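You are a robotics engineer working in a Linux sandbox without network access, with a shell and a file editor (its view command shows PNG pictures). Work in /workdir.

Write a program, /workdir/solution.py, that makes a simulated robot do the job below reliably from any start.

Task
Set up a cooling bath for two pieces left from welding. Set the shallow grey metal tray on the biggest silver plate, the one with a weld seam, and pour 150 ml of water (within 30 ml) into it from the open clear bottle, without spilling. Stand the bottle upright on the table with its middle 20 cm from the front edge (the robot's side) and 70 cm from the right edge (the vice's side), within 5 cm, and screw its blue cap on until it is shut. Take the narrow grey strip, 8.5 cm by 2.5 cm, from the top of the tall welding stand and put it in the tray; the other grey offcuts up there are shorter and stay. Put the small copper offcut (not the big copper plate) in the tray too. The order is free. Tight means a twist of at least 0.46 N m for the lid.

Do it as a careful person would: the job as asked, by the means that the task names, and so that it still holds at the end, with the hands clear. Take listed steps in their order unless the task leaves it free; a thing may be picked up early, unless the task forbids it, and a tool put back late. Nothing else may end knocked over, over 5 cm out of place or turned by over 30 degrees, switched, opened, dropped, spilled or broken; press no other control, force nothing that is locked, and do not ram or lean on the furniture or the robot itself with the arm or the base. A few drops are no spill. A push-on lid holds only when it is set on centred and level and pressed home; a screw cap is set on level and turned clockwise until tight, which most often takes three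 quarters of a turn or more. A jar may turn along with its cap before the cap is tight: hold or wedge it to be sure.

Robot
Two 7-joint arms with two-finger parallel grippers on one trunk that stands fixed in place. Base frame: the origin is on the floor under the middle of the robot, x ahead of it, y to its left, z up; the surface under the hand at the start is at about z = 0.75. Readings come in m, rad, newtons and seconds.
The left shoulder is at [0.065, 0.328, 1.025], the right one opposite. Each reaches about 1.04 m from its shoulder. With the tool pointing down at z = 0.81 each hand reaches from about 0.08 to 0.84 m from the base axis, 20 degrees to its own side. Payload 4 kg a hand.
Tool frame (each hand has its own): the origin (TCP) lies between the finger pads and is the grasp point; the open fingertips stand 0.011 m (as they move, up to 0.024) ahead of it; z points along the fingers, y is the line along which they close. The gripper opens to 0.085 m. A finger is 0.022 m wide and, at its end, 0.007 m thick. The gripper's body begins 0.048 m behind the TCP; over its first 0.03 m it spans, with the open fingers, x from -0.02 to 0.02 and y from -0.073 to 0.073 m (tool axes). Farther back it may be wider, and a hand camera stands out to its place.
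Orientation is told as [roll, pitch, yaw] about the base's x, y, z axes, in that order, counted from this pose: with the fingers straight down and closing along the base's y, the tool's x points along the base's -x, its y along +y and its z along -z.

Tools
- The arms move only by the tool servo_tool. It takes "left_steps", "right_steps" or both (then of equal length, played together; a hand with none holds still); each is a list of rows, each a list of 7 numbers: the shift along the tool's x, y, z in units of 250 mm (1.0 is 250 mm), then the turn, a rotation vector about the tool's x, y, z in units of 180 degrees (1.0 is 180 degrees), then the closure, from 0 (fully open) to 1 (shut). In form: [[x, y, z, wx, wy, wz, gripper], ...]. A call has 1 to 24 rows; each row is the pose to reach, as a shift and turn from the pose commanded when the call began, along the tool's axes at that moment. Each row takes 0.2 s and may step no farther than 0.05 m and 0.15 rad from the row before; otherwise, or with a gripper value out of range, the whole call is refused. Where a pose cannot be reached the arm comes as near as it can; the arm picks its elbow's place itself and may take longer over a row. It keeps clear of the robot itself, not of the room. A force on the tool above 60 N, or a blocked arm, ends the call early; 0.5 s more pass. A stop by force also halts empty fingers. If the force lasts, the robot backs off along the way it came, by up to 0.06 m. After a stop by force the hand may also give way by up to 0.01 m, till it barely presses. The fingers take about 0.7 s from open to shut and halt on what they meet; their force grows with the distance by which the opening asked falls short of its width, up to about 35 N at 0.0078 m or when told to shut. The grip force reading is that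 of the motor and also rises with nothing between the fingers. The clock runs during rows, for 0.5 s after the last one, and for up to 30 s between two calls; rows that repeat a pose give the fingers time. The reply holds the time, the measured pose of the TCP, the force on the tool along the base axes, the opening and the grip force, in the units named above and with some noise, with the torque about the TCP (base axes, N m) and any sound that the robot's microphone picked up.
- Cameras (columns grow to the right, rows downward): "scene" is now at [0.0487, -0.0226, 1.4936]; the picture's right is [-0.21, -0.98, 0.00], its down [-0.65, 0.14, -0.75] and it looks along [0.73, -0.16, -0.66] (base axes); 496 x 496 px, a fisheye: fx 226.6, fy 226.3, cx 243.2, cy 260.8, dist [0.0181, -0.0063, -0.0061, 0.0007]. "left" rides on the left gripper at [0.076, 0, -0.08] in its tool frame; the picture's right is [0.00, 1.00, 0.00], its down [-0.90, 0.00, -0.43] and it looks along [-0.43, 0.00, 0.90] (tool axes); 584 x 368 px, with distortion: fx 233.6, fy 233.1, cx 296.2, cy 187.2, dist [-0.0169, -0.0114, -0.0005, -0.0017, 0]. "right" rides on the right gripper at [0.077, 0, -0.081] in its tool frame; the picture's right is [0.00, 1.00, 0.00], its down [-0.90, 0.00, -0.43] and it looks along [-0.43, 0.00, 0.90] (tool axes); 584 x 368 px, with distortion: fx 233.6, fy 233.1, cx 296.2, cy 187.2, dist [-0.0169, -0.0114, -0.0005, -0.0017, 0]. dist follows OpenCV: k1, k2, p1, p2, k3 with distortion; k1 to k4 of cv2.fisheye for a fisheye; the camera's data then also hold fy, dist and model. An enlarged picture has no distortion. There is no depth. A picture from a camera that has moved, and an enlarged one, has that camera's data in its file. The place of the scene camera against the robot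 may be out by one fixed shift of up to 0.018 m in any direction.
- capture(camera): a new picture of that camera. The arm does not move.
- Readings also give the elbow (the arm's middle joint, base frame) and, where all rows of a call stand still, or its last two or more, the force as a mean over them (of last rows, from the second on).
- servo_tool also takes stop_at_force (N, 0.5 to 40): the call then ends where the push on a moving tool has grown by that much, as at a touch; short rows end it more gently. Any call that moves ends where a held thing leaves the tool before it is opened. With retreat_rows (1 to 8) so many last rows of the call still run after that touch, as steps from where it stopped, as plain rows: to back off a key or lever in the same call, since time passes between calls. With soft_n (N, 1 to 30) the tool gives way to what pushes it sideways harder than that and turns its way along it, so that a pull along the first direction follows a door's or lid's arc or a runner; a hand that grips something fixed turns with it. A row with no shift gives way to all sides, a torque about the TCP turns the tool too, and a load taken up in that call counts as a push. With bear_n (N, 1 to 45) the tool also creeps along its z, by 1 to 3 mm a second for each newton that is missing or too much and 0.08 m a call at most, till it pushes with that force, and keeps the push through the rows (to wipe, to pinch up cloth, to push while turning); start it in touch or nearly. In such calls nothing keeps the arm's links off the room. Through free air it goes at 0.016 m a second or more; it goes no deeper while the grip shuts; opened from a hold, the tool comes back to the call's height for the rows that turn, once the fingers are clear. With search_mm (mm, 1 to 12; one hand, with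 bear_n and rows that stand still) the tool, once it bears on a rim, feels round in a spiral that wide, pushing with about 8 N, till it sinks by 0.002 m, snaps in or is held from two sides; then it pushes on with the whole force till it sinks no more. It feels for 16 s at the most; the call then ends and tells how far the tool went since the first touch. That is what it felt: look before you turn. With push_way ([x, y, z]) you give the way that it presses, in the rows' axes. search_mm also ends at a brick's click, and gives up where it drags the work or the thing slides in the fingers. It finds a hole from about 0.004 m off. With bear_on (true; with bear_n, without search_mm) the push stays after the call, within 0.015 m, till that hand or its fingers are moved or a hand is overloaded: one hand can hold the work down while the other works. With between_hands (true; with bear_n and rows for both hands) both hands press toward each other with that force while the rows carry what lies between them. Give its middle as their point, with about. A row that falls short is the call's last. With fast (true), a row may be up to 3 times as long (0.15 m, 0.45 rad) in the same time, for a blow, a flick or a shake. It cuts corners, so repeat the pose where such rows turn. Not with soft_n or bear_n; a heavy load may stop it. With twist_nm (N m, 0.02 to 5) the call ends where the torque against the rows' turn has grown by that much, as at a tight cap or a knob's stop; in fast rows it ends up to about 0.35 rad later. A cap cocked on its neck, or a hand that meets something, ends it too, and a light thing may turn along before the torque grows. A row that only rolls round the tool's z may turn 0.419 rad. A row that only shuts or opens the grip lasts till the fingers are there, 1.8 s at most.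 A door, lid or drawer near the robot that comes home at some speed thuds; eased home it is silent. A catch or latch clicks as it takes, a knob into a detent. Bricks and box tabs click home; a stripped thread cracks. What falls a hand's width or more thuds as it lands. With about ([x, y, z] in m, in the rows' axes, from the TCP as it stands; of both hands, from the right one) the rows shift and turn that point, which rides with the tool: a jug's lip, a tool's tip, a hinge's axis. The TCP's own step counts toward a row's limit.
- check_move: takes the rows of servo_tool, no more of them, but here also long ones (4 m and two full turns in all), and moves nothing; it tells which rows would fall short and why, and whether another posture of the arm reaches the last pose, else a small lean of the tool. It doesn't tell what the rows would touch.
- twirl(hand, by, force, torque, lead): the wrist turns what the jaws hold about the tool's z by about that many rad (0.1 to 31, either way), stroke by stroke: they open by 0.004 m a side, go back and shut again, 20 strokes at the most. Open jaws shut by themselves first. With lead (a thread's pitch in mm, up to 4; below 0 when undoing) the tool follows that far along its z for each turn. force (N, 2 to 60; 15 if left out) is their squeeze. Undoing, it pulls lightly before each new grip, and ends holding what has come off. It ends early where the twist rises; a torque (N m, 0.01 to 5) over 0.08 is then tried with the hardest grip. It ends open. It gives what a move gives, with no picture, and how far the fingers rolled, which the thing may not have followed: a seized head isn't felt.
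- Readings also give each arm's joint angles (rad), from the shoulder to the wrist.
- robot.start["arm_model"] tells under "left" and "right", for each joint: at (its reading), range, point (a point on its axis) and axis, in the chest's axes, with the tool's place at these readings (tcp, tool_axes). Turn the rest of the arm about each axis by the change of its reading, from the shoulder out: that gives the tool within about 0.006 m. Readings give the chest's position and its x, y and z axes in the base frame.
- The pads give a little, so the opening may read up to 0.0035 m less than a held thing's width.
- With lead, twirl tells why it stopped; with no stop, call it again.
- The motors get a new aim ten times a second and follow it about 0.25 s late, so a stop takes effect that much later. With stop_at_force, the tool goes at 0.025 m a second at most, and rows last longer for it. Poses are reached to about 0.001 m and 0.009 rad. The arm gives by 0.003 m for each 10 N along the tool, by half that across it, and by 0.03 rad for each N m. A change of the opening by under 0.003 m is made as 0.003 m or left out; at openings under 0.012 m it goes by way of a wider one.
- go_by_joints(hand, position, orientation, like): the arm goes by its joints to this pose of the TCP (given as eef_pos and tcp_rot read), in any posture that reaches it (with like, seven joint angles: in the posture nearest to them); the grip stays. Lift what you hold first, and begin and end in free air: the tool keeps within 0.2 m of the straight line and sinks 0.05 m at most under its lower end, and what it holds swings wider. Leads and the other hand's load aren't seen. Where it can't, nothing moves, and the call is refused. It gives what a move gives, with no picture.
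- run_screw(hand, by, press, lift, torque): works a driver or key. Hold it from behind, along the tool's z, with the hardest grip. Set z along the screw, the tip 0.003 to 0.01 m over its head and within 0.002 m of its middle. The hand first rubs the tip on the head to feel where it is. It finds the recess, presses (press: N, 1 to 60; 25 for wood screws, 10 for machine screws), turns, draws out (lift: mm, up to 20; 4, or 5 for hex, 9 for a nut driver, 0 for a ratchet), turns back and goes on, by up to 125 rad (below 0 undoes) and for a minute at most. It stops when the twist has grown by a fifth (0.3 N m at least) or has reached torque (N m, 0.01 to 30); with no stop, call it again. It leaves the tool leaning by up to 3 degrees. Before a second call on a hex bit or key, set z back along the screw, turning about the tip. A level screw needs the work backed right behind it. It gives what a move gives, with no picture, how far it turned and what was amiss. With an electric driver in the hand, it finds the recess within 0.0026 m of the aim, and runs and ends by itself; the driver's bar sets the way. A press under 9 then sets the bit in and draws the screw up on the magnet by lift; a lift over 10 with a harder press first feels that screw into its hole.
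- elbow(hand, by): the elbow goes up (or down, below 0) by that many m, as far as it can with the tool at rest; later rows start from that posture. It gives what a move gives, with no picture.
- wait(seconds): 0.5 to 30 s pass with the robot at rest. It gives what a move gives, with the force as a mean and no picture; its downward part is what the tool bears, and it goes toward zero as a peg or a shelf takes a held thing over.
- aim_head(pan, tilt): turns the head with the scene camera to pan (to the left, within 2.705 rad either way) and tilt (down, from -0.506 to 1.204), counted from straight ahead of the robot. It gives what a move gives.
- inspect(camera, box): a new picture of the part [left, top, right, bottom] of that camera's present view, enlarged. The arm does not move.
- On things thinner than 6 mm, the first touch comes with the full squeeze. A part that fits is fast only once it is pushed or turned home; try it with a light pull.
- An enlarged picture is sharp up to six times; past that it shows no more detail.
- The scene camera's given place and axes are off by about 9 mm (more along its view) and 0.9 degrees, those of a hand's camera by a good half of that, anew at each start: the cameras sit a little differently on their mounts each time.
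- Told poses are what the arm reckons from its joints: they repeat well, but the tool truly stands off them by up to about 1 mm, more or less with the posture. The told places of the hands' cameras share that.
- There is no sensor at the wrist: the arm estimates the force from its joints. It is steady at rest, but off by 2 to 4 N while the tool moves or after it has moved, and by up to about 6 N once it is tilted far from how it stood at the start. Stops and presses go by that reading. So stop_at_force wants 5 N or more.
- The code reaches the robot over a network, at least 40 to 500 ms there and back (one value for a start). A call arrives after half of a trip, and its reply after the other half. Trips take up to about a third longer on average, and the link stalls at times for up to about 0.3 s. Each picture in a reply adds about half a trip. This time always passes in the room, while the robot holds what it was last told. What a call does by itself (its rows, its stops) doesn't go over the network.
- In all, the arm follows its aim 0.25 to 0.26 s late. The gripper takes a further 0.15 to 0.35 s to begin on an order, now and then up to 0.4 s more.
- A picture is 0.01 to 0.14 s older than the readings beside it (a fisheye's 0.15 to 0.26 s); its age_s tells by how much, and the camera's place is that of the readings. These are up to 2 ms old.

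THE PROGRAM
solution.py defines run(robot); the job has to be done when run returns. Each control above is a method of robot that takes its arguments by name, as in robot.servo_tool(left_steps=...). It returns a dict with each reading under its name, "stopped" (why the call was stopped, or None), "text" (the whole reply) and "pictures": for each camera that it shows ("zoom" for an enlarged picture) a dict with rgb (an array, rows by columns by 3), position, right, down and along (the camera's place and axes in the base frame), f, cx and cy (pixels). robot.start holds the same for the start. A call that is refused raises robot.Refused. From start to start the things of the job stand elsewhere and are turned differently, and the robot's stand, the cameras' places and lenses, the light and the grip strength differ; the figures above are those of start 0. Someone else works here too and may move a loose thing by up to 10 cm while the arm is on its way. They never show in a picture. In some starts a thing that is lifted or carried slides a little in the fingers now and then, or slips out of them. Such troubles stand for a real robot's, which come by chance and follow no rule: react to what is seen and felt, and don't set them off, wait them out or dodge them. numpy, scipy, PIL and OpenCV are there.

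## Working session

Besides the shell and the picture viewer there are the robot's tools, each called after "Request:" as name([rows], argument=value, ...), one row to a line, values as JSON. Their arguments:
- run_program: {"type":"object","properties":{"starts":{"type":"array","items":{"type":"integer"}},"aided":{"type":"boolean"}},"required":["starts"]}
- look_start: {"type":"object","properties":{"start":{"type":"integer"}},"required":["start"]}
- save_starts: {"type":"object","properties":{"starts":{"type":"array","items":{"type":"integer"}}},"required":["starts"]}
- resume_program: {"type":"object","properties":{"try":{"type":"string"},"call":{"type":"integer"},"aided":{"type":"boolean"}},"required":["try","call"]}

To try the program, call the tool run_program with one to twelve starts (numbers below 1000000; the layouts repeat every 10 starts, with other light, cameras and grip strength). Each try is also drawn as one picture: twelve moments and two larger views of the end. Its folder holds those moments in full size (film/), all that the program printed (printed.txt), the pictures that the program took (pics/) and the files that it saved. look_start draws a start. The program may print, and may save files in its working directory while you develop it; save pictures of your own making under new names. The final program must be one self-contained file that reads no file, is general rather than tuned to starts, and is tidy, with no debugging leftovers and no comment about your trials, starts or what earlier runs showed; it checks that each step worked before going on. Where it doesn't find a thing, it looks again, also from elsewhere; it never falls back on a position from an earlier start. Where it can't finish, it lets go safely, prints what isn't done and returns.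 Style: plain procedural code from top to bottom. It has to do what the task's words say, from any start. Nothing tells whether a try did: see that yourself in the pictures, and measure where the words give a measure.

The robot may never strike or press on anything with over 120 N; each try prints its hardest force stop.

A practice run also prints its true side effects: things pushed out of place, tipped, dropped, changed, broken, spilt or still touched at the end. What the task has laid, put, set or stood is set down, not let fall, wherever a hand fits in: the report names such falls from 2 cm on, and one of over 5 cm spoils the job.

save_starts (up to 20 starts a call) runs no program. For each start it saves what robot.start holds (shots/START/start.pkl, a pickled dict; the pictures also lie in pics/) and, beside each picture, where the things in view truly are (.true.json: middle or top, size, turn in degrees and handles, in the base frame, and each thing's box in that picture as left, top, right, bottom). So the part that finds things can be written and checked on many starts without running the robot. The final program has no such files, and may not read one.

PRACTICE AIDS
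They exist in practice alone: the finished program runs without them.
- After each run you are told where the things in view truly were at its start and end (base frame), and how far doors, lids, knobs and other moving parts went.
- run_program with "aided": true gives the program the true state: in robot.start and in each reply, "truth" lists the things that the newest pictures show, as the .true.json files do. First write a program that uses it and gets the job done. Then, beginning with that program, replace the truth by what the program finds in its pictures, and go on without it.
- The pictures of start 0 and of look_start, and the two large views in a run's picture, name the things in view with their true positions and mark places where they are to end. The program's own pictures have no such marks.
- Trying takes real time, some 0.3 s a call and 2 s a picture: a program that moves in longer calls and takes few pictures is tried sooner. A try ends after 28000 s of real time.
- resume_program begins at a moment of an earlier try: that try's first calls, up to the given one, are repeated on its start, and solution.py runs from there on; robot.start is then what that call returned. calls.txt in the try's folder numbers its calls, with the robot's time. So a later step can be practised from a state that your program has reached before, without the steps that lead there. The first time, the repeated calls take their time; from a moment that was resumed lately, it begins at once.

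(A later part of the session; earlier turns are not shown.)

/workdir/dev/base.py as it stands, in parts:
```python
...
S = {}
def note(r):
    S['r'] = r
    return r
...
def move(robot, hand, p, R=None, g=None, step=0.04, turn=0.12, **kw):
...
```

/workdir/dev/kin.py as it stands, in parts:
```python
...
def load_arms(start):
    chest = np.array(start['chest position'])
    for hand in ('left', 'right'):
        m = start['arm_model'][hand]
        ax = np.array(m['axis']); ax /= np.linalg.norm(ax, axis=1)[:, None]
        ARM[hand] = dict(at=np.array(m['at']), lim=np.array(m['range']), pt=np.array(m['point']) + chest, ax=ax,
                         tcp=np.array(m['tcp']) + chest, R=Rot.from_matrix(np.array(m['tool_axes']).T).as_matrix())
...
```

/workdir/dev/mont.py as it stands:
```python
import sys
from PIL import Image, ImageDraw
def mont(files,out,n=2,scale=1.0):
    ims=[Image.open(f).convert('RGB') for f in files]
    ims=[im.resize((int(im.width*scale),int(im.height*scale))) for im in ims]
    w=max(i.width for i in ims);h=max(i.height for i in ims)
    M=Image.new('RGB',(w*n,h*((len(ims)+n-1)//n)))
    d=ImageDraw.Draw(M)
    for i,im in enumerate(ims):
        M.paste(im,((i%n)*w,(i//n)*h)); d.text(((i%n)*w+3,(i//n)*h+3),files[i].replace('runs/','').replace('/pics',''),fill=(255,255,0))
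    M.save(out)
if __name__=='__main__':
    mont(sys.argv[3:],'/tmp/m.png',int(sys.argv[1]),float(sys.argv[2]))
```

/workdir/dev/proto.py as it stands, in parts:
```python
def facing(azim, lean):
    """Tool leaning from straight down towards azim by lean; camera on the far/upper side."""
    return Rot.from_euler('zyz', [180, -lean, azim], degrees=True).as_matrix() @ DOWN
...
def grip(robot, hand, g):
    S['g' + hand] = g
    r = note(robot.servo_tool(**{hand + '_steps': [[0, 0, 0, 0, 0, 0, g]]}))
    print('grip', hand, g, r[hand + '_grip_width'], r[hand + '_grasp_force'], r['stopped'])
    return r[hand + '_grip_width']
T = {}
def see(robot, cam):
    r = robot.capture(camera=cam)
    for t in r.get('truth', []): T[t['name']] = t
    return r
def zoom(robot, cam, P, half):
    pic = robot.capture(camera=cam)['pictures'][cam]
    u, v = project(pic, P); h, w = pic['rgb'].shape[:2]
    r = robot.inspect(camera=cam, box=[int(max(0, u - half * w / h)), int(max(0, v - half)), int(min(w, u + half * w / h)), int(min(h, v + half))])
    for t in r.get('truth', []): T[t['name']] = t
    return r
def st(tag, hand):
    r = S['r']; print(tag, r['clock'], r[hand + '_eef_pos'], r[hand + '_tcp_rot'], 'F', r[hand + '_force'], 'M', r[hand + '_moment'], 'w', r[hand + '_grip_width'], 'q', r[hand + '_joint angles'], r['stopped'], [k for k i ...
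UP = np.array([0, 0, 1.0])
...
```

View /tmp/m.png

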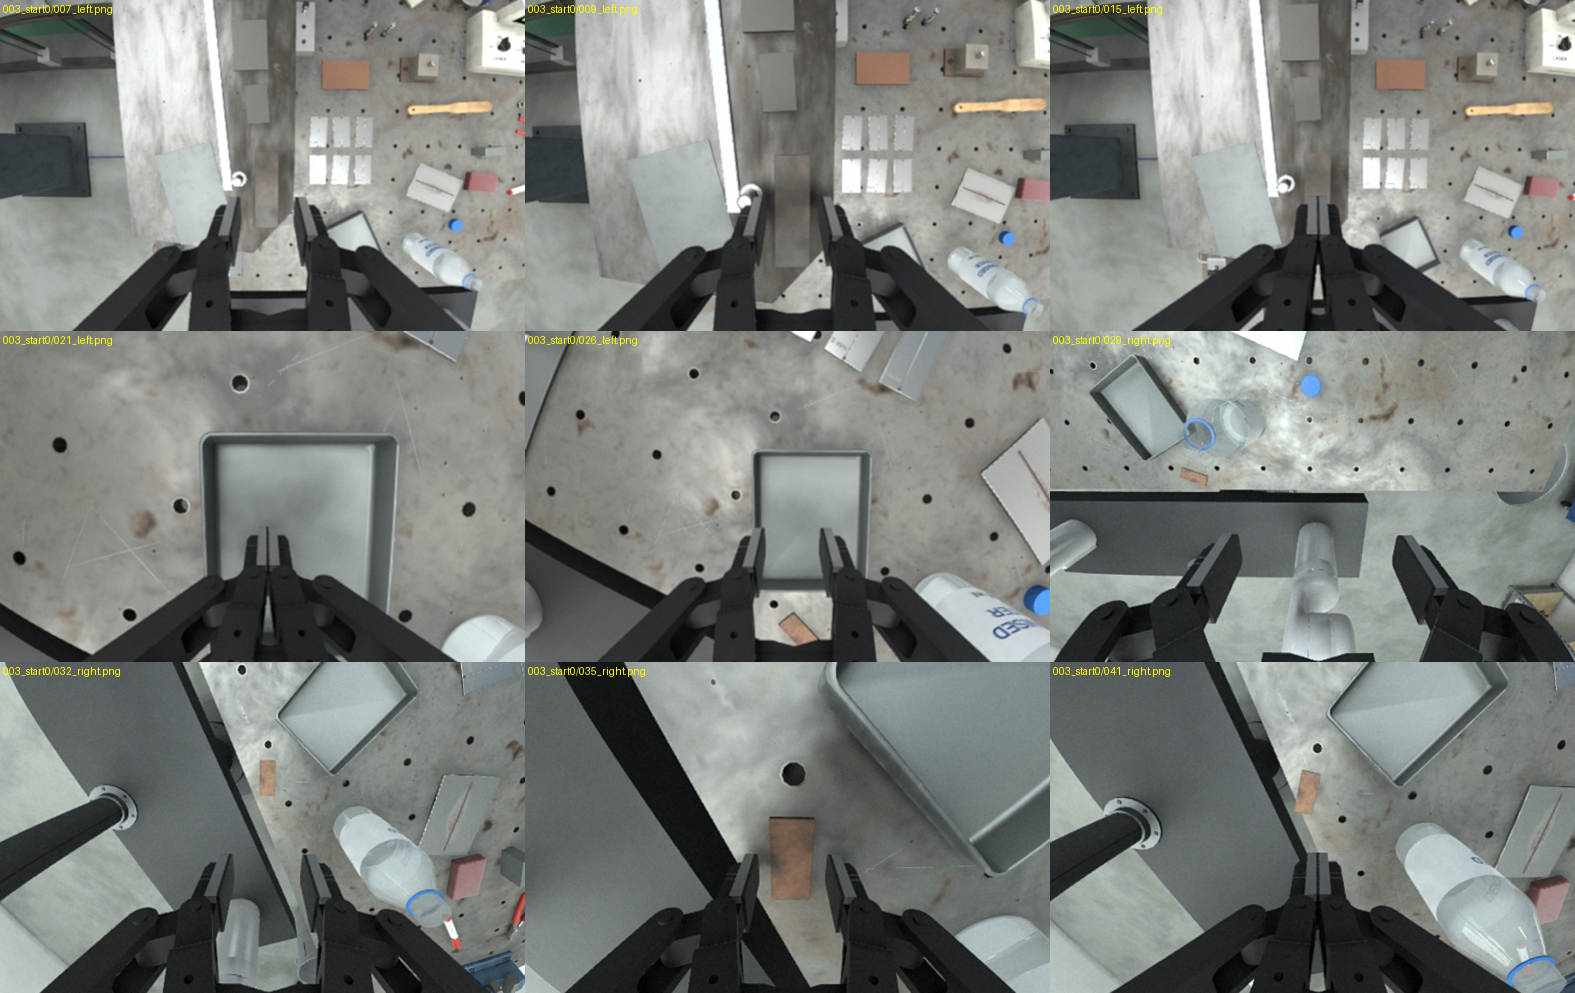

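```bash
cd /workdir; cat > dev/p2.py <<'E'
def side(azim, dip): return facing(azim, 90 - dip)
def look_pose(eye, target, up=UP):
    """Tool pose that puts the hand camera at eye, looking at target, with the tool's x near up."""
    a = np.array(target) - eye; a /= np.linalg.norm(a)
    r = np.cross(a, up); r /= np.linalg.norm(r); d = np.cross(a, r)
    C = np.array([[0, 1, 0], [-0.903, 0, -0.43], [-0.43, 0, 0.903]]).T
    R = Rot.from_matrix(np.c_[r, d, a] @ C.T).as_matrix()
    return np.array(eye) - R @ [0.076, 0, -0.08], R
def run(robot):
    note(robot.start); load_arms(pickle.loads(ARMS))
    S['gleft'] = 0; S['gright'] = 0
    see(robot, 'scene')
    b = np.array(T['water bottle']['centre']); t = np.array(T['sample tray']['centre'])
    R = side(-90, 10); g = np.r_[b[:2], 0.835]; h = np.array([0, -1.0, 0])
    move(robot, 'left', [0.36, 0.1, 1.0], facing(-30, 0)); st('l', 'left')
    move(robot, 'left', g - h * 0.12 + UP * 0.1, R); st('l', 'left'); see(robot, 'left')
    move(robot, 'left', g - h * 0.09, R); st('l', 'left'); see(robot, 'left')
    move(robot, 'left', g - h * 0.03, R, step=0.02); st('l', 'left'); see(robot, 'left')
    move(robot, 'left', g - h * 0.001, R, step=0.005); st('l', 'left'); see(robot, 'left'); print(T['water bottle'])
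    grip(robot, 'left', 1.0); see(robot, 'left'); print(T['water bottle'])
    move(robot, 'left', g + UP * 0.05, R, step=0.01); st('lifted', 'left'); see(robot, 'left'); print(T['water bottle'])
    r = note(robot.wait(seconds=2)); st('wait', 'left')
    p, Rr = look_pose(t + [0.0, -0.2, 0.17], t)
    move(robot, 'right', p + UP * 0.05, facing(90, 20)); move(robot, 'right', p, Rr); st('watch', 'right')
    zoom(robot, 'right', t, 70)
    lip0 = R.T @ np.array([0.0, 0, 0.968 - 0.835])
    def at(deg):
        Q = Rot.from_euler('y', deg, degrees=True).as_matrix()
        z = max(0.85 + 0.133 * np.cos(np.radians(deg)), 0)
        lip = np.r_[t[0] - 0.03, t[1], z]
        return lip - Q @ R @ lip0, Q @ R
    move(robot, 'left', at(20)[0] + UP * 0.02, at(20)[1], step=0.015, turn=0.06); st('20', 'left')
    for d in (40, 50, 60, 64, 68, 70, 72, 74, 76, 78, 80):
        move(robot, 'left', *at(d), step=0.01, turn=0.03); 
        r = note(robot.wait(seconds=3)); st(d, 'left'); print([l for l in r['text'].split('\n') if not l.startswith(('left', 'right', 'chest', 'head', 'clock'))])
        robot.capture(camera='left')
        zoom(robot, 'right', t, 70); print(T['water bottle'], T['sample tray'])
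    move(robot, 'left', *at(40), step=0.015, turn=0.08)
    move(robot, 'left', g + UP * 0.05, R, step=0.015, turn=0.08)
    zoom(robot, 'right', t, 70); zoom(robot, 'scene', t, 41)
E
python3 - <<'E'
import pickle
s=pickle.load(open('/workdir/shots/0/start.pkl','rb'))
open('/workdir/dev/arms.py','w').write('ARMS = %r\n'%pickle.dumps({k:s[k] for k in ('arm_model','chest position')}))
E
cat dev/base.py dev/kin.py dev/cam.py dev/arms.py dev/proto.py dev/p2.py > solution.py; tail -3 runs/003_start0/calls.txt
```

```text
52 94.8 s capture
53 96.6 s servo_tool
54 96.8 s capture
```

Request:
resume_program(try="003_start0", call=54, aided=true)

```text
start 0: the program ran to its end; ended at 207 s after 81 calls; force stops 0; side effects: water bottle is still touched; picture: runs/004_start0/film.png
truly, at the start (base frame, m): sample tray middle [0.374, 0.015, 0.765], turned -153.0 degrees; welded sample plate middle [0.542, -0.24, 0.753], turned -111.0 degrees; water bottle middle [0.356, -0.188, 0.859], turned 102.0 degrees; welding table middle [0.947, -0.126, 0.375], turned -90.0 degrees; run-off strip middle [0.622, 0.297, 1.161], turned -90.0 degrees; copper offcut middle [0.233, -0.048, 0.752], turned -21.0 degrees; stainless shim middle [0.617, 0.375, 1.161], turned -76.0 degrees; air valve middle [0.44, 0.441, 0.814], turned to 0.0 degrees (shut 0.0, open 90.0); steel offcut middle [0.715, 0.307, 1.162], turned -86.0 degrees; lid middle [0.42, -0.32, 0.758], turned -90.0 degrees; jig lever middle [0.33, 0.551, 0.819], turned to 0.0 degrees (shut 0.0, open 90.0); steel offcut middle [0.775, 0.314, 1.161], turned -88.0 degrees; scouring pad middle [0.56, -0.39, 0.761]
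truly, at the end (base frame, m): sample tray middle [0.55, -0.241, 0.771], turned -109.0 degrees; welded sample plate middle [0.542, -0.24, 0.753], turned -111.0 degrees; water bottle middle [0.358, -0.189, 0.909], turned 103.0 degrees; welding table middle [0.947, -0.126, 0.375], turned -90.0 degrees; run-off strip middle [0.622, 0.297, 1.161], turned -90.0 degrees; copper offcut middle [0.219, -0.048, 0.752], turned -33.0 degrees; scouring pad middle [0.56, -0.39, 0.761]; steel block middle [0.66, -0.39, 0.775], turned -85.0 degrees; lid middle [0.42, -0.32, 0.758], turned -90.0 degrees; marker pen middle [0.54, -0.57, 0.759], turned -75.0 degrees; wire brush middle [0.785, -0.25, 0.77], turned -86.0 degrees; 3 mm test coupon middle [0.6, -0.005, 0.751], turned -88.0 degrees; spanner middle [0.82, -0.6, 0.754], turned -82.0 degrees; 3 mm test coupon middle [0.6, 0.065, 0.751], turned -93.0 degrees; 1.5 mm test coupon middle [0.715, -0.005, 0.751], turned -91.0 degrees; locating dowel middle [0.9, -0.16, 0.799], slid to 0.0 (shut 0.0, open 0.012)
truly, parts that move: air valve turns from 0 (shut) to 90 (open) degrees: 0 at the start, 0 to 0 on the way, 0 at the end; jig lever turns from 0 (shut) to 90 (open) degrees: 0 at the start, 0 to 0 on the way, 0 at the end; locating dowel slides from 0 (shut) to 12 (open) mm: 0 at the start, 0 to 0 on the way, 0 at the end; laser power switch turns from 0 (shut) to 90 (open) degrees: 90 at the start, 90 to 90 on the way, 90 at the end; arm selector turns from 0 (shut) to 90 (open) degrees: 0 at the start, 0 to 0 on the way, 0 at the end
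 0.08, 0.218], 'yaw': 94.0, 'tilt': 70, 'foot_top_z': [0.775, 0.938]} {'name': 'sample tray', 'centre': [0.55, -0.241, 0.771], 'size': [0.16, 0.13, 0.03], 'yaw': -109.0, 'tilt': 0, 'foot_top_z': [0.756, 0.786]}
72 173.4 [0.3862, -0.2387, 0.8508] [1.514, 0.311, 2.958] F [-1.5, 1.5, -3.3] M [0.01, -0.21, 0.08] w 0.0772 q [-0.089, 1.866, -1.375, 1.693, -0.545, 0.126, 1.185] None []
[]
{'name': 'water bottle', 'centre': [0.41, -0.241, 0.857], 'size': [0.08, 0.08, 0.218], 'yaw': 94.0, 'tilt': 72, 'foot_top_z': [0.778, 0.936]} {'name': 'sample tray', 'centre': [0.55, -0.241, 0.771], 'size': [0.16, 0.13, 0.03], 'yaw': -109.0, 'tilt': 0, 'foot_top_z': [0.756, 0.786]}
74 179.6 [0.3855, -0.2391, 0.8502] [1.519, 0.271, 2.958] F [-2.2, 1.2, -3.7] M [-0.08, -0.11, 0.15] w 0.0772 q [-0.089, 1.869, -1.372, 1.691, -0.562, 0.133, 1.164] None []
[]
{'name': 'water bottle', 'centre': [0.41, -0.241, 0.855], 'size': [0.08, 0.08, 0.218], 'yaw': 93.0, 'tilt': 75, 'foot_top_z': [0.78, 0.93]} {'name': 'sample tray', 'centre': [0.55, -0.241, 0.771], 'size': [0.16, 0.13, 0.03], 'yaw': -109.0, 'tilt': 0, 'foot_top_z': [0.756, 0.786]}
76 185.9 [0.3837, -0.2388, 0.8494] [1.534, 0.239, 2.964] F [-0.8, 1.8, -5.6] M [-0.35, -0.12, -0.07] w 0.0772 q [-0.091, 1.885, -1.375, 1.688, -0.569, 0.143, 1.155] None []
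[]
{'name': 'water bottle', 'centre': [0.408, -0.241, 0.854], 'size': [0.08, 0.08, 0.218], 'yaw': 93.0, 'tilt': 76, 'foot_top_z': [0.782, 0.925]} {'name': 'sample tray', 'centre': [0.55, -0.241, 0.771], 'size': [0.16, 0.13, 0.03], 'yaw': -109.0, 'tilt': 0, 'foot_top_z': [0.756, 0.786]}
78 192.1 [0.3826, -0.2396, 0.8502] [1.533, 0.208, 2.962] F [-1.0, 1.0, -4.9] M [-0.23, -0.04, 0.01] w 0.0772 q [-0.089, 1.881, -1.374, 1.689, -0.585, 0.14, 1.136] None []
[]
{'name': 'water bottle', 'centre': [0.408, -0.242, 0.854], 'size': [0.08, 0.08, 0.218], 'yaw': 92.0, 'tilt': 78, 'foot_top_z': [0.785, 0.923]} {'name': 'sample tray', 'centre': [0.55, -0.241, 0.771], 'size': [0.16, 0.13, 0.03], 'yaw': -109.0, 'tilt': 0, 'foot_top_z': [0.756, 0.786]}
80 198.3 [0.3823, -0.2386, 0.8504] [1.538, 0.171, 2.964] F [-1.3, 1.1, -4.4] M [-0.21, -0.11, 0.04] w 0.0772 q [-0.089, 1.876, -1.363, 1.691, -0.654, 0.15, 1.164] None []
[]
{'name': 'water bottle', 'centre': [0.407, -0.241, 0.853], 'size': [0.08, 0.08, 0.218], 'yaw': 92.0, 'tilt': 80, 'foot_top_z': [0.787, 0.919]} {'name': 'sample tray', 'centre': [0.55, -0.241, 0.771], 'size': [0.16, 0.13, 0.03], 'yaw': -109.0, 'tilt': 0, 'foot_top_z': [0.756, 0.786]}
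```

```bash
cd /workdir; cut -c1-250 runs/004_start0/printed.txt | head -34; ls runs/004_start0/pics | grep png | tr '\n' ' '; p=runs/004_start0/pics; python3 dev/mont.py 3 0.9 $(ls $p/*_zoom.png | sort | tail -12)
```

```text
l 100.4 [0.36, 0.1013, 1.0001] [-0.002, 0.0, 2.623] F [-3.0, 1.6, 1.5] M [-0.23, -0.52, -0.05] w 0.0851 q [0.379, 0.234, -0.335, 1.763, 0.086, 1.159, -0.222] None []
l 105.3 [0.3558, -0.0682, 0.9351] [-0.004, 1.4, 1.565] F [-3.7, 0.1, 0.1] M [-0.17, -0.2, 0.31] w 0.0851 q [-0.503, 1.593, -1.381, 2.283, -0.066, -0.222, 1.747] None []
l 107.2 [0.3549, -0.0985, 0.8349] [0.021, 1.396, 1.59] F [-2.6, 1.9, 0.4] M [-0.1, -0.1, 0.21] w 0.0851 q [-0.443, 1.855, -1.246, 2.169, 0.054, -0.232, 1.902] None []
l 109.0 [0.3561, -0.1582, 0.8348] [-0.022, 1.393, 1.545] F [-1.5, 0.8, 1.2] M [0.07, -0.01, 0.0] w 0.0851 q [-0.267, 1.862, -1.299, 2.082, 0.059, -0.311, 1.864] None []
l 111.4 [0.356, -0.1865, 0.8353] [-0.003, 1.402, 1.573] F [-2.7, 0.5, 0.3] M [0.01, -0.02, 0.18] w 0.0851 q [-0.192, 1.88, -1.326, 2.039, 0.072, -0.347, 1.847] None []
{'name': 'water bottle', 'centre': [0.356, -0.188, 0.859], 'size': [0.08, 0.08, 0.218], 'yaw': 102.0, 'tilt': 0, 'foot_top_z': [0.75, 0.968]}
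grip left 1.0 0.0772 35.2 None
{'name': 'water bottle', 'centre': [0.357, -0.188, 0.859], 'size': [0.08, 0.08, 0.218], 'yaw': 103.0, 'tilt': 0, 'foot_top_z': [0.75, 0.968]}
lifted 116.1 [0.3558, -0.1885, 0.8847] [0.005, 1.394, 1.572] F [-2.5, 0.9, -6.2] M [-0.39, -0.21, 0.17] w 0.0772 q [-0.168, 1.749, -1.379, 2.079, -0.037, -0.374, 1.808] None []
{'name': 'water bottle', 'centre': [0.357, -0.191, 0.908], 'size': [0.08, 0.08, 0.218], 'yaw': 102.0, 'tilt': 0, 'foot_top_z': [0.799, 1.017]}
wait 119.3 [0.3559, -0.1884, 0.8847] [0.009, 1.395, 1.578] F [-2.6, 0.8, -6.1] M [-0.39, -0.2, 0.2] w 0.0772 q [-0.169, 1.749, -1.381, 2.079, -0.04, -0.374, 1.812] None []
watch 123.7 [0.5429, -0.3816, 0.8467] [-0.011, 1.316, -1.582] F [-1.9, -0.9, -1.1] M [0.28, -0.09, -0.49] w 0.0848 q [-1.042, 1.475, -0.983, 1.199, -0.131, 1.412, 2.047] None []
20 127.2 [0.4669, -0.2389, 0.8696] [1.115, 1.18, 2.658] F [-3.2, 0.0, -2.1] M [0.11, -0.26, 0.28] w 0.0772 q [-0.084, 1.7, -1.367, 1.602, -0.218, 0.086, 1.587] None []
40 134.2 [0.428, -0.2389, 0.8499] [1.372, 0.857, 2.878] F [-0.7, 1.0, -4.0] M [-0.08, -0.12, -0.05] w 0.0772 q [-0.087, 1.787, -1.367, 1.642, -0.332, 0.098, 1.447] None []
[]
{'name': 'water bottle', 'centre': [0.445, -0.241, 0.867], 'size': [0.08, 0.08, 0.218], 'yaw': 100.0, 'tilt': 40, 'foot_top_z': [0.753, 0.981]} {'name': 'sample tray', 'centre': [0.55, -0.241, 0.771], 'size': [0.16, 0.13, 0.03], 'yaw': -109.0, 'tilt'
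50 141.2 [0.4115, -0.2391, 0.8505] [1.422, 0.682, 2.913] F [0.3, 0.0, -4.6] M [-0.14, -0.24, -0.25] w 0.0772 q [-0.087, 1.803, -1.367, 1.669, -0.405, 0.098, 1.358] None []
[]
{'name': 'water bottle', 'centre': [0.431, -0.241, 0.865], 'size': [0.08, 0.08, 0.218], 'yaw': 98.0, 'tilt': 50, 'foot_top_z': [0.758, 0.971]} {'name': 'sample tray', 'centre': [0.55, -0.241, 0.771], 'size': [0.16, 0.13, 0.03], 'yaw': -109.0, 'tilt':
60 148.2 [0.3973, -0.2387, 0.8495] [1.475, 0.516, 2.943] F [-1.0, 1.1, -3.7] M [-0.03, -0.19, -0.07] w 0.0772 q [-0.091, 1.841, -1.375, 1.684, -0.464, 0.106, 1.286] None []
[]
{'name': 'water bottle', 'centre': [0.42, -0.241, 0.861], 'size': [0.08, 0.08, 0.218], 'yaw': 96.0, 'tilt': 60, 'foot_top_z': [0.765, 0.956]} {'name': 'sample tray', 'centre': [0.55, -0.241, 0.771], 'size': [0.16, 0.13, 0.03], 'yaw': -109.0, 'tilt': 
64 154.6 [0.3935, -0.239, 0.85] [1.488, 0.443, 2.95] F [-2.2, 0.7, -3.7] M [-0.06, -0.22, 0.21] w 0.0772 q [-0.089, 1.848, -1.374, 1.686, -0.494, 0.113, 1.25] None []
[]
{'name': 'water bottle', 'centre': [0.417, -0.241, 0.859], 'size': [0.08, 0.08, 0.218], 'yaw': 95.0, 'tilt': 64, 'foot_top_z': [0.769, 0.949]} {'name': 'sample tray', 'centre': [0.55, -0.241, 0.771], 'size': [0.16, 0.13, 0.03], 'yaw': -109.0, 'tilt':
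68 161.0 [0.3895, -0.2392, 0.8502] [1.498, 0.384, 2.953] F [-0.3, 0.9, -3.9] M [-0.12, -0.11, -0.05] w 0.0772 q [-0.089, 1.855, -1.375, 1.691, -0.518, 0.115, 1.22] None []
[]
{'name': 'water bottle', 'centre': [0.413, -0.242, 0.858], 'size': [0.08, 0.08, 0.218], 'yaw': 95.0, 'tilt': 68, 'foot_top_z': [0.773, 0.943]} {'name': 'sample tray', 'centre': [0.55, -0.241, 0.771], 'size': [0.16, 0.13, 0.03], 'yaw': -109.0, 'tilt':
70 167.2 [0.3886, -0.2392, 0.8492] [1.506, 0.342, 2.955] F [-2.1, 2.2, -3.3] M [-0.02, -0.24, 0.11] w 0.0772 q [-0.089, 1.861, -1.372, 1.688, -0.534, 0.126, 1.199] None []
[]
{'name': 'water bottle', 'centre': [0.412, -0.241, 0.856], 'size': [0.08, 0.08, 0.218], 'yaw': 94.0, 'tilt': 70, 'foot_top_z': [0.775, 0.938]} {'name': 'sample tray', 'centre': [0.55, -0.241, 0.771], 'size': [0.16, 0.13, 0.03], 'yaw': -109.0, 'tilt':
72 173.4 [0.3862, -0.2387, 0.8508] [1.514, 0.311, 2.958] F [-1.5, 1.5, -3.3] M [0.01, -0.21, 0.08] w 0.0772 q [-0.089, 1.866, -1.375, 1.693, -0.545, 0.126, 1.185] None []
[]
{'name': 'water bottle', 'centre': [0.41, -0.241, 0.857], 'size': [0.08, 0.08, 0.218], 'yaw': 94.0, 'tilt': 72, 'foot_top_z': [0.778, 0.936]} {'name': 'sample tray', 'centre': [0.55, -0.241, 0.771], 'size': [0.16, 0.13, 0.03], 'yaw': -109.0, 'tilt': 
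069_scene.png 070_scene.png 074_left.png 076_left.png 078_left.png 081_left.png 083_left.png 085_left.png 090_right.png 091_zoom.png 097_left.png 098_right.png 099_zoom.png 102_left.png 104_right.png 105_zoom.png 108_left.png 109_right.png 110_zoom.png 114_left.png 115_right.png 116_zoom.png 120_left.png 121_right.png 122_zoom.png 126_left.png 127_right.png 128_zoom.png 131_left.png 132_right.png 133_zoom.png 137_left.png 138_right.png 139_zoom.png 142_left.png 143_right.png 144_zoom.png 148_left.png 149_right.png 150_zoom.png 153_left.png 154_right.png 155_zoom.png 159_right.png 160_zoom.png 161_scene.png 162_zoom.png 
```

View /tmp/m.png

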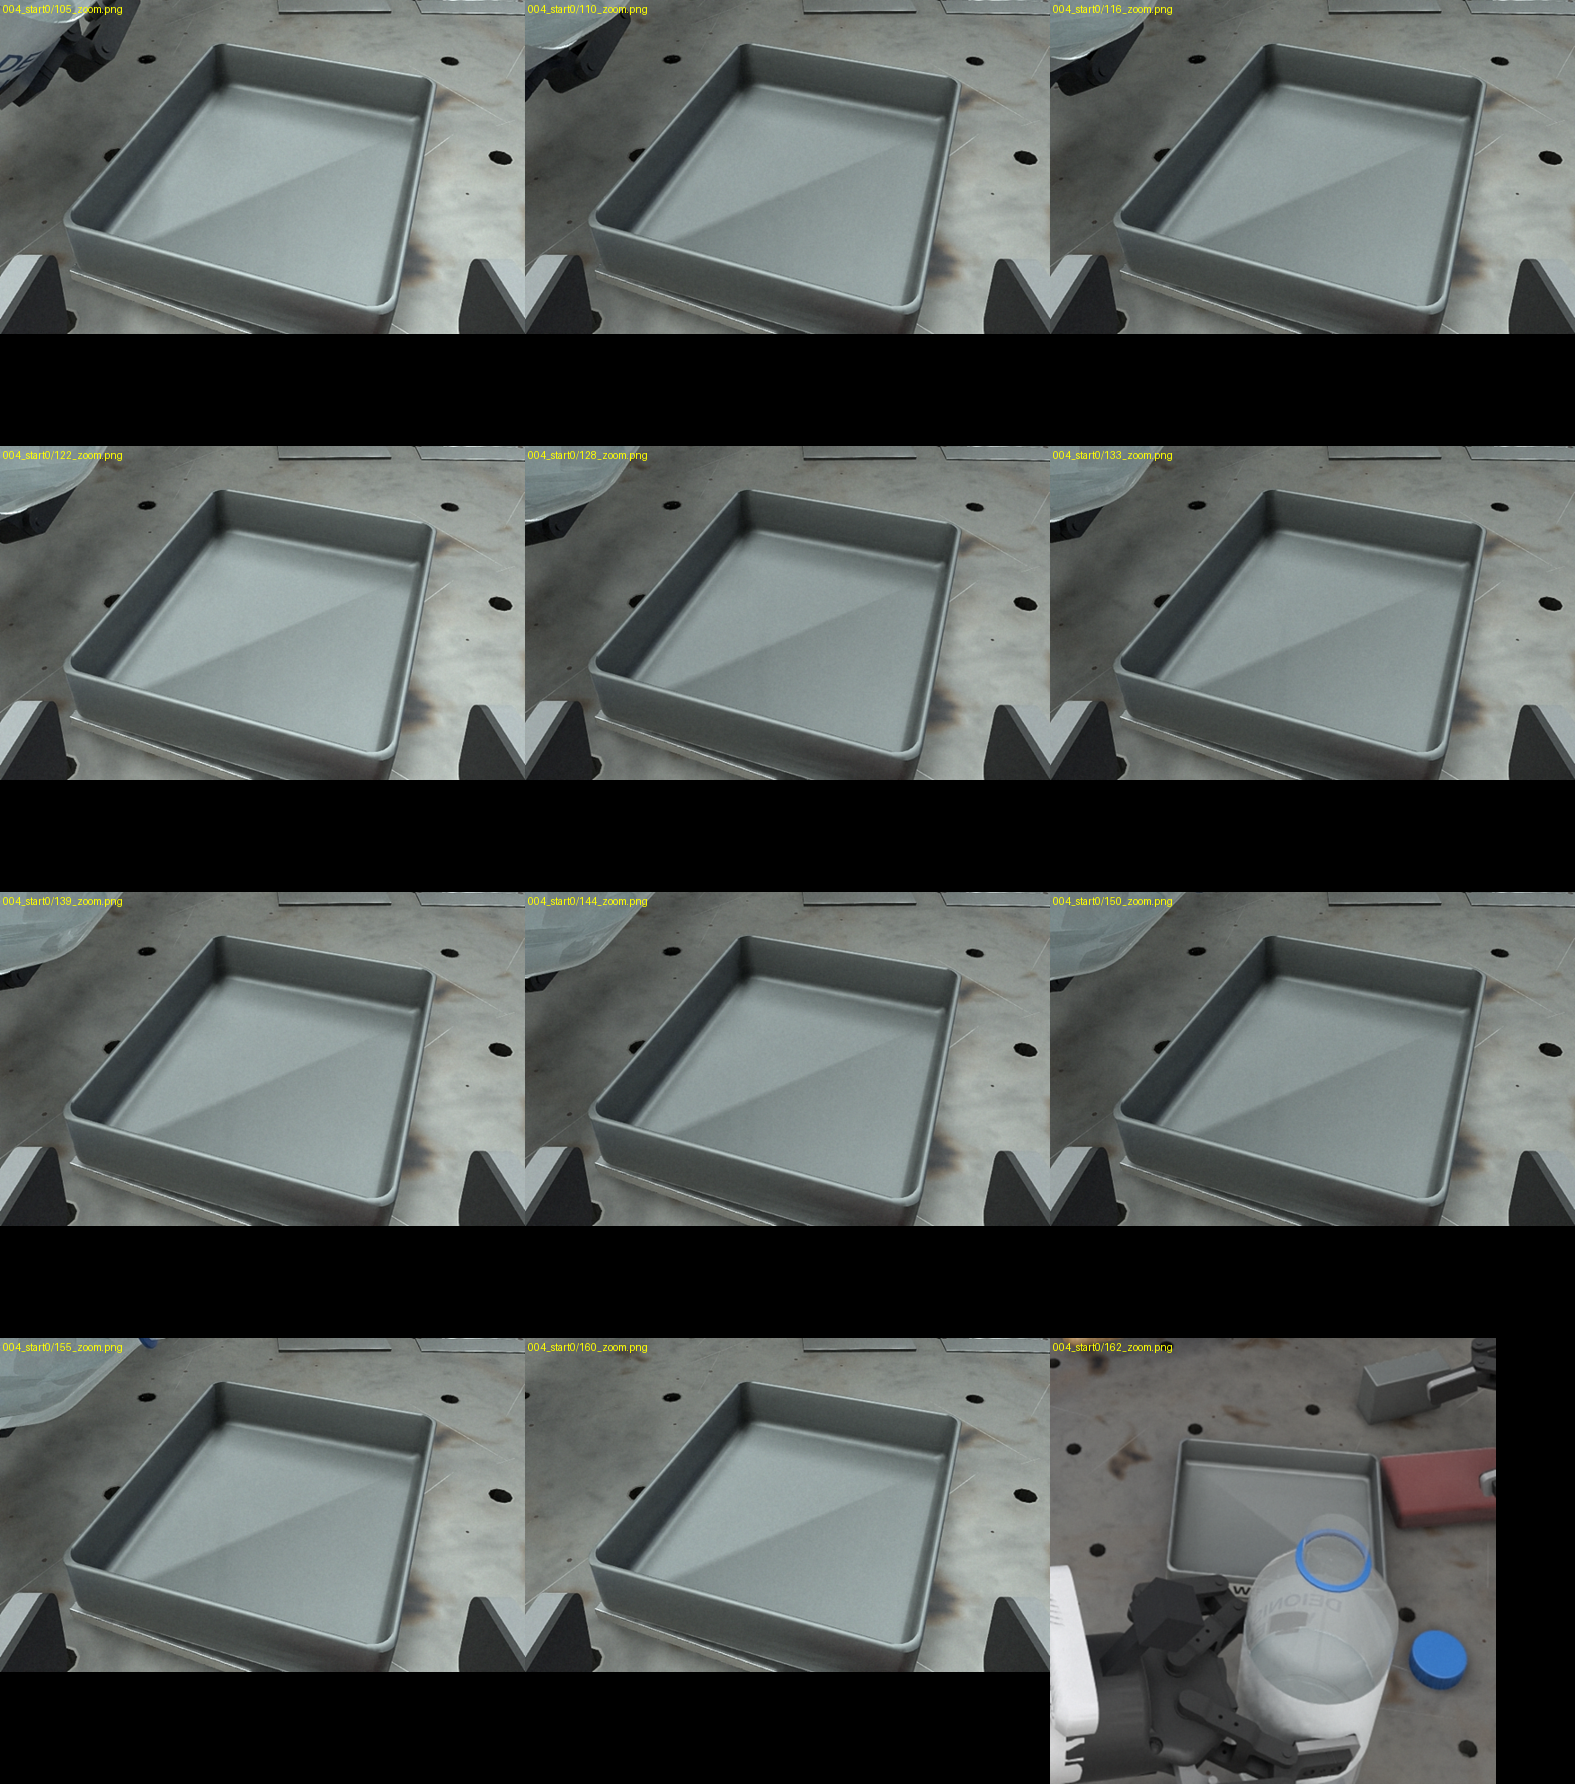

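```bash
cd /workdir; p=runs/004_start0/pics; python3 dev/mont.py 3 0.9 $p/074_left.png $p/076_left.png $p/078_left.png $p/085_left.png $p/097_left.png $p/108_left.png $p/126_left.png $p/153_left.png $p/154_right.png; grep -n "" runs/004_start0/calls.txt | tail -12
```

```text
124:124 193.2 s inspect
125:125 194.6 s servo_tool
126:126 198.3 s wait
127:127 198.6 s capture
128:128 199.0 s capture
129:129 199.4 s inspect
130:130 202.2 s servo_tool
131:131 204.7 s servo_tool
132:132 205.0 s capture
133:133 205.4 s inspect
134:134 205.9 s capture
135:135 206.3 s inspect
```

View /tmp/m.png

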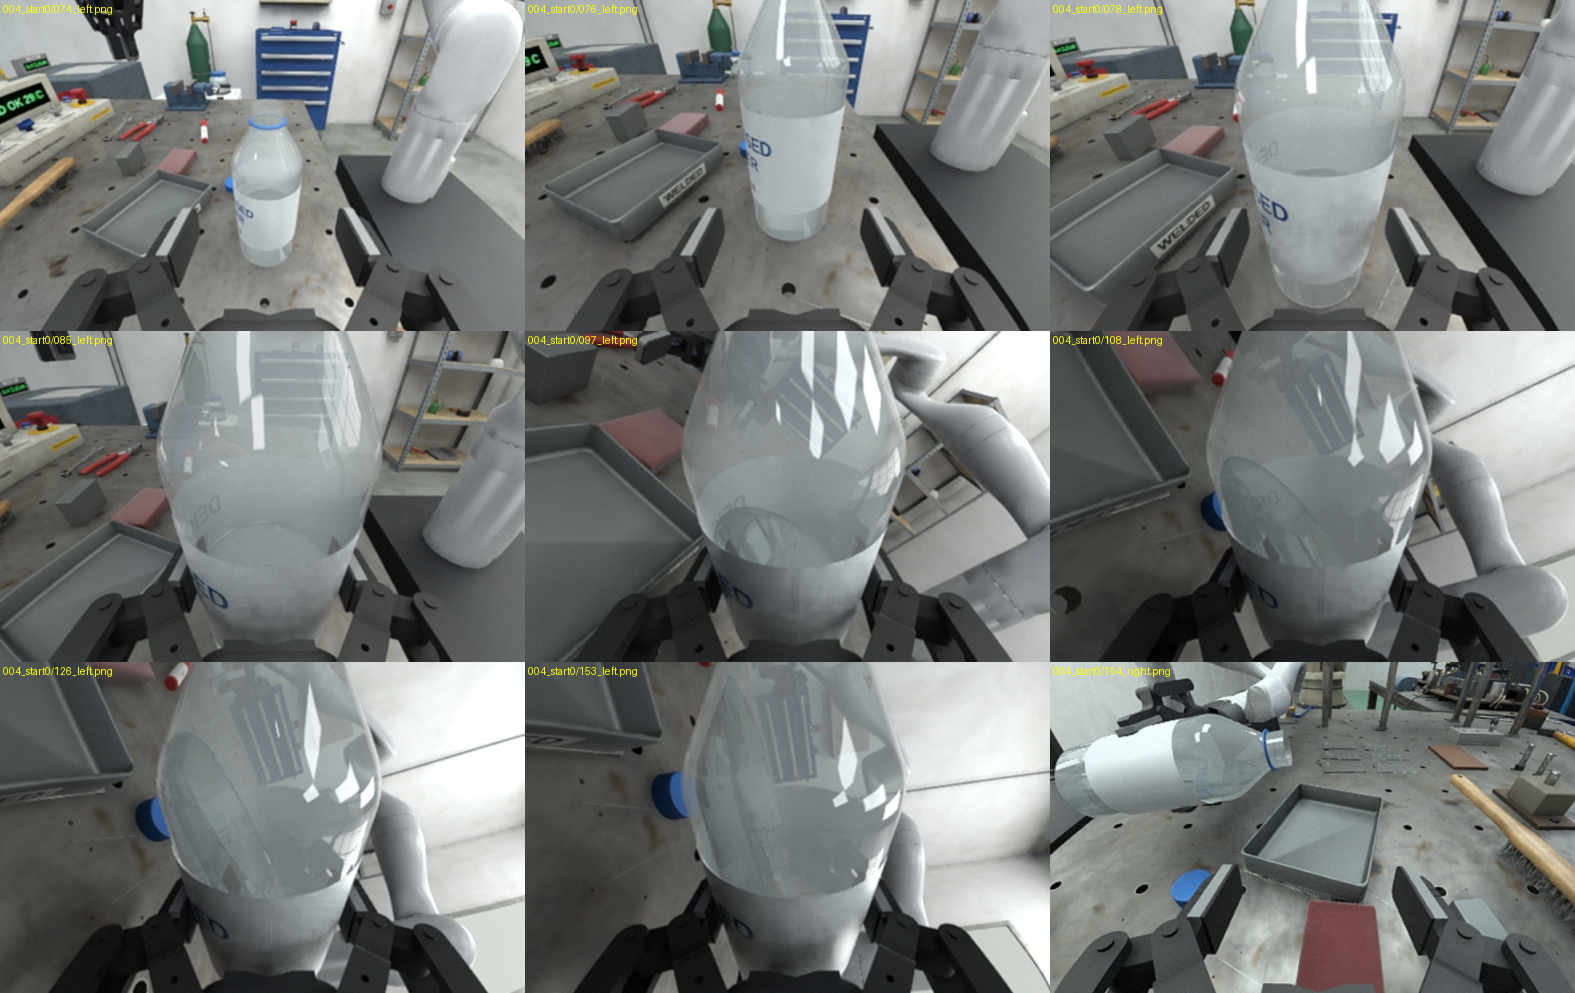

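```bash
cd /workdir; cat > dev/p3.py <<'E'
def extra(r): return [l for l in r['text'].split('\n') if not l.startswith(('left', 'right', 'chest', 'head', 'clock'))]
def run(robot):
    note(robot.start); load_arms(pickle.loads(ARMS))
    S['gleft'] = 1.0; S['gright'] = 0
    t = np.array([0.543, -0.239, 0.771])
    R = side(-90, 10); g = np.r_[0.356, -0.188, 0.835]
    lip0 = R.T @ np.array([0.0, 0, 0.968 - 0.835])
    def at(deg):
        Q = Rot.from_euler('y', deg, degrees=True).as_matrix()
        z = max(0.85 + 0.133 * np.cos(np.radians(deg)), 0)
        lip = np.r_[t[0] - 0.03, t[1], z]
        return lip - Q @ R @ lip0, Q @ R
    for d in (81, 82, 83, 84, 85, 86, 87, 88):
        r = move(robot, 'left', *at(d), step=0.01, turn=0.03); print(extra(r))
        r = robot.capture(camera='right'); robot.inspect(camera='right', box=[220, 20, 420, 200])
        r = note(robot.wait(seconds=3)); st(d, 'left'); print(extra(r))
        robot.inspect(camera='right', box=[220, 20, 420, 200])
        robot.inspect(camera='right', box=[290, 125, 400, 195])
    move(robot, 'left', *at(50), step=0.015, turn=0.08)
    robot.inspect(camera='right', box=[290, 125, 400, 195])
    move(robot, 'left', g + UP * 0.05, R, step=0.015, turn=0.08)
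    robot.wait(seconds=3)
    robot.capture(camera='left'); robot.inspect(camera='left', box=[196, 130, 396, 330])
    zoom(robot, 'right', t, 70); zoom(robot, 'scene', t, 41)
E
cat dev/base.py dev/kin.py dev/cam.py dev/arms.py dev/proto.py dev/p2.py dev/p3.py > solution.py
```

```text
(no output)
```

Request:
resume_program(try="004_start0", call=129, aided=true)

```text
start 0: the program ran to its end; ended at 264 s after 58 calls; force stops 0; side effects: water bottle is still touched; picture: runs/005_start0/film.png
truly, at the start (base frame, m): sample tray middle [0.374, 0.015, 0.765], turned -153.0 degrees; welded sample plate middle [0.542, -0.24, 0.753], turned -111.0 degrees; water bottle middle [0.356, -0.188, 0.859], turned 102.0 degrees; welding table middle [0.947, -0.126, 0.375], turned -90.0 degrees; run-off strip middle [0.622, 0.297, 1.161], turned -90.0 degrees; copper offcut middle [0.233, -0.048, 0.752], turned -21.0 degrees; stainless shim middle [0.617, 0.375, 1.161], turned -76.0 degrees; air valve middle [0.44, 0.441, 0.814], turned to 0.0 degrees (shut 0.0, open 90.0); steel offcut middle [0.715, 0.307, 1.162], turned -86.0 degrees; lid middle [0.42, -0.32, 0.758], turned -90.0 degrees; jig lever middle [0.33, 0.551, 0.819], turned to 0.0 degrees (shut 0.0, open 90.0); steel offcut middle [0.775, 0.314, 1.161], turned -88.0 degrees; scouring pad middle [0.56, -0.39, 0.761]
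truly, at the end (base frame, m): sample tray middle [0.55, -0.241, 0.771], turned -109.0 degrees; welded sample plate middle [0.542, -0.24, 0.753], turned -111.0 degrees; water bottle middle [0.357, -0.19, 0.909], turned 103.0 degrees; welding table middle [0.947, -0.126, 0.375], turned -90.0 degrees; run-off strip middle [0.622, 0.297, 1.161], turned -90.0 degrees; copper offcut middle [0.219, -0.048, 0.752], turned -33.0 degrees; scouring pad middle [0.56, -0.39, 0.761]; steel block middle [0.66, -0.39, 0.775], turned -85.0 degrees; lid middle [0.42, -0.32, 0.758], turned -90.0 degrees; marker pen middle [0.54, -0.57, 0.759], turned -75.0 degrees; wire brush middle [0.785, -0.25, 0.77], turned -86.0 degrees; pliers middle [0.722, -0.6, 0.758], turned -100.0 degrees; 3 mm test coupon middle [0.6, -0.005, 0.751], turned -88.0 degrees; spanner middle [0.82, -0.6, 0.754], turned -82.0 degrees; 3 mm test coupon middle [0.6, 0.065, 0.751], turned -93.0 degrees; arm selector middle [0.955, -0.464, 0.827], turned to 0.0 degrees (shut 0.0, open 90.0)
truly, parts that move: air valve turns from 0 (shut) to 90 (open) degrees: 0 at the start, 0 to 0 on the way, 0 at the end; jig lever turns from 0 (shut) to 90 (open) degrees: 0 at the start, 0 to 0 on the way, 0 at the end; laser power switch turns from 0 (shut) to 90 (open) degrees: 90 at the start, 90 to 90 on the way, 90 at the end; locating dowel slides from 0 (shut) to 12 (open) mm: 0 at the start, 0 to 0 on the way, 0 at the end; arm selector turns from 0 (shut) to 90 (open) degrees: 0 at the start, 0 to 0 on the way, 0 at the end
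[]
81 205.2 [0.3813, -0.2385, 0.8497] [1.55, 0.157, 2.965] F [-0.5, 1.0, -4.5] M [-0.11, -0.03, -0.14] w 0.0772 q [-0.091, 1.888, -1.365, 1.688, -0.654, 0.161, 1.164] None []
[]
[]
82 211.7 [0.3811, -0.2397, 0.8497] [1.543, 0.136, 2.966] F [-1.4, 0.8, -3.0] M [0.07, -0.11, -0.02] w 0.0772 q [-0.087, 1.881, -1.363, 1.689, -0.667, 0.154, 1.148] None []
[]
[]
83 218.1 [0.3815, -0.2387, 0.8509] [1.55, 0.119, 2.965] F [-2.2, 1.0, -3.4] M [0.0, -0.12, 0.0] w 0.0772 q [-0.091, 1.883, -1.363, 1.688, -0.674, 0.162, 1.14] None []
[]
[]
84 224.6 [0.3805, -0.2382, 0.8494] [1.548, 0.103, 2.965] F [-1.9, 1.3, -3.8] M [-0.05, -0.12, 0.03] w 0.0772 q [-0.091, 1.887, -1.361, 1.691, -0.679, 0.159, 1.133] None []
[]
[]
85 231.0 [0.3811, -0.2396, 0.85] [1.562, 0.088, 2.967] F [-0.9, 0.9, -3.5] M [-0.08, -0.02, -0.05] w 0.0772 q [-0.087, 1.897, -1.365, 1.682, -0.682, 0.171, 1.127] None []
[]
[]
86 237.4 [0.3801, -0.2386, 0.8502] [1.56, 0.07, 2.967] F [0.0, 0.4, -4.5] M [-0.19, -0.06, -0.1] w 0.0772 q [-0.091, 1.895, -1.363, 1.688, -0.691, 0.169, 1.119] None []
[]
[]
87 243.8 [0.3801, -0.2398, 0.8499] [1.558, 0.052, 2.967] F [-1.5, 1.3, -4.2] M [-0.15, -0.04, 0.05] w 0.0772 q [-0.087, 1.894, -1.363, 1.686, -0.698, 0.169, 1.107] None []
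[]
[]
88 250.2 [0.3801, -0.2382, 0.8501] [1.566, 0.034, 2.967] F [-1.6, -0.1, -4.1] M [-0.21, -0.17, -0.09] w 0.0772 q [-0.091, 1.897, -1.36, 1.684, -0.703, 0.18, 1.1] None []
[]
```

```bash
cd /workdir; p=runs/005_start0/pics; ls $p | grep png | tr '\n' ' '; Z=($(ls $p/*_zoom.png | sort)); python3 dev/mont.py 3 0.9 ${Z[0]} ${Z[6]} ${Z[12]} ${Z[15]} ${Z[18]} ${Z[21]} ${Z[2]} ${Z[14]} ${Z[24]}
```

```text
157_zoom.png 159_right.png 160_zoom.png 163_zoom.png 164_zoom.png 166_right.png 167_zoom.png 169_zoom.png 170_zoom.png 172_right.png 173_zoom.png 176_zoom.png 177_zoom.png 179_right.png 180_zoom.png 182_zoom.png 183_zoom.png 185_right.png 186_zoom.png 189_zoom.png 190_zoom.png 192_right.png 193_zoom.png 195_zoom.png 196_zoom.png 198_right.png 199_zoom.png 202_zoom.png 203_zoom.png 205_right.png 206_zoom.png 208_zoom.png 209_zoom.png 211_zoom.png 215_left.png 216_zoom.png 217_right.png 218_zoom.png 219_scene.png 220_zoom.png 
```

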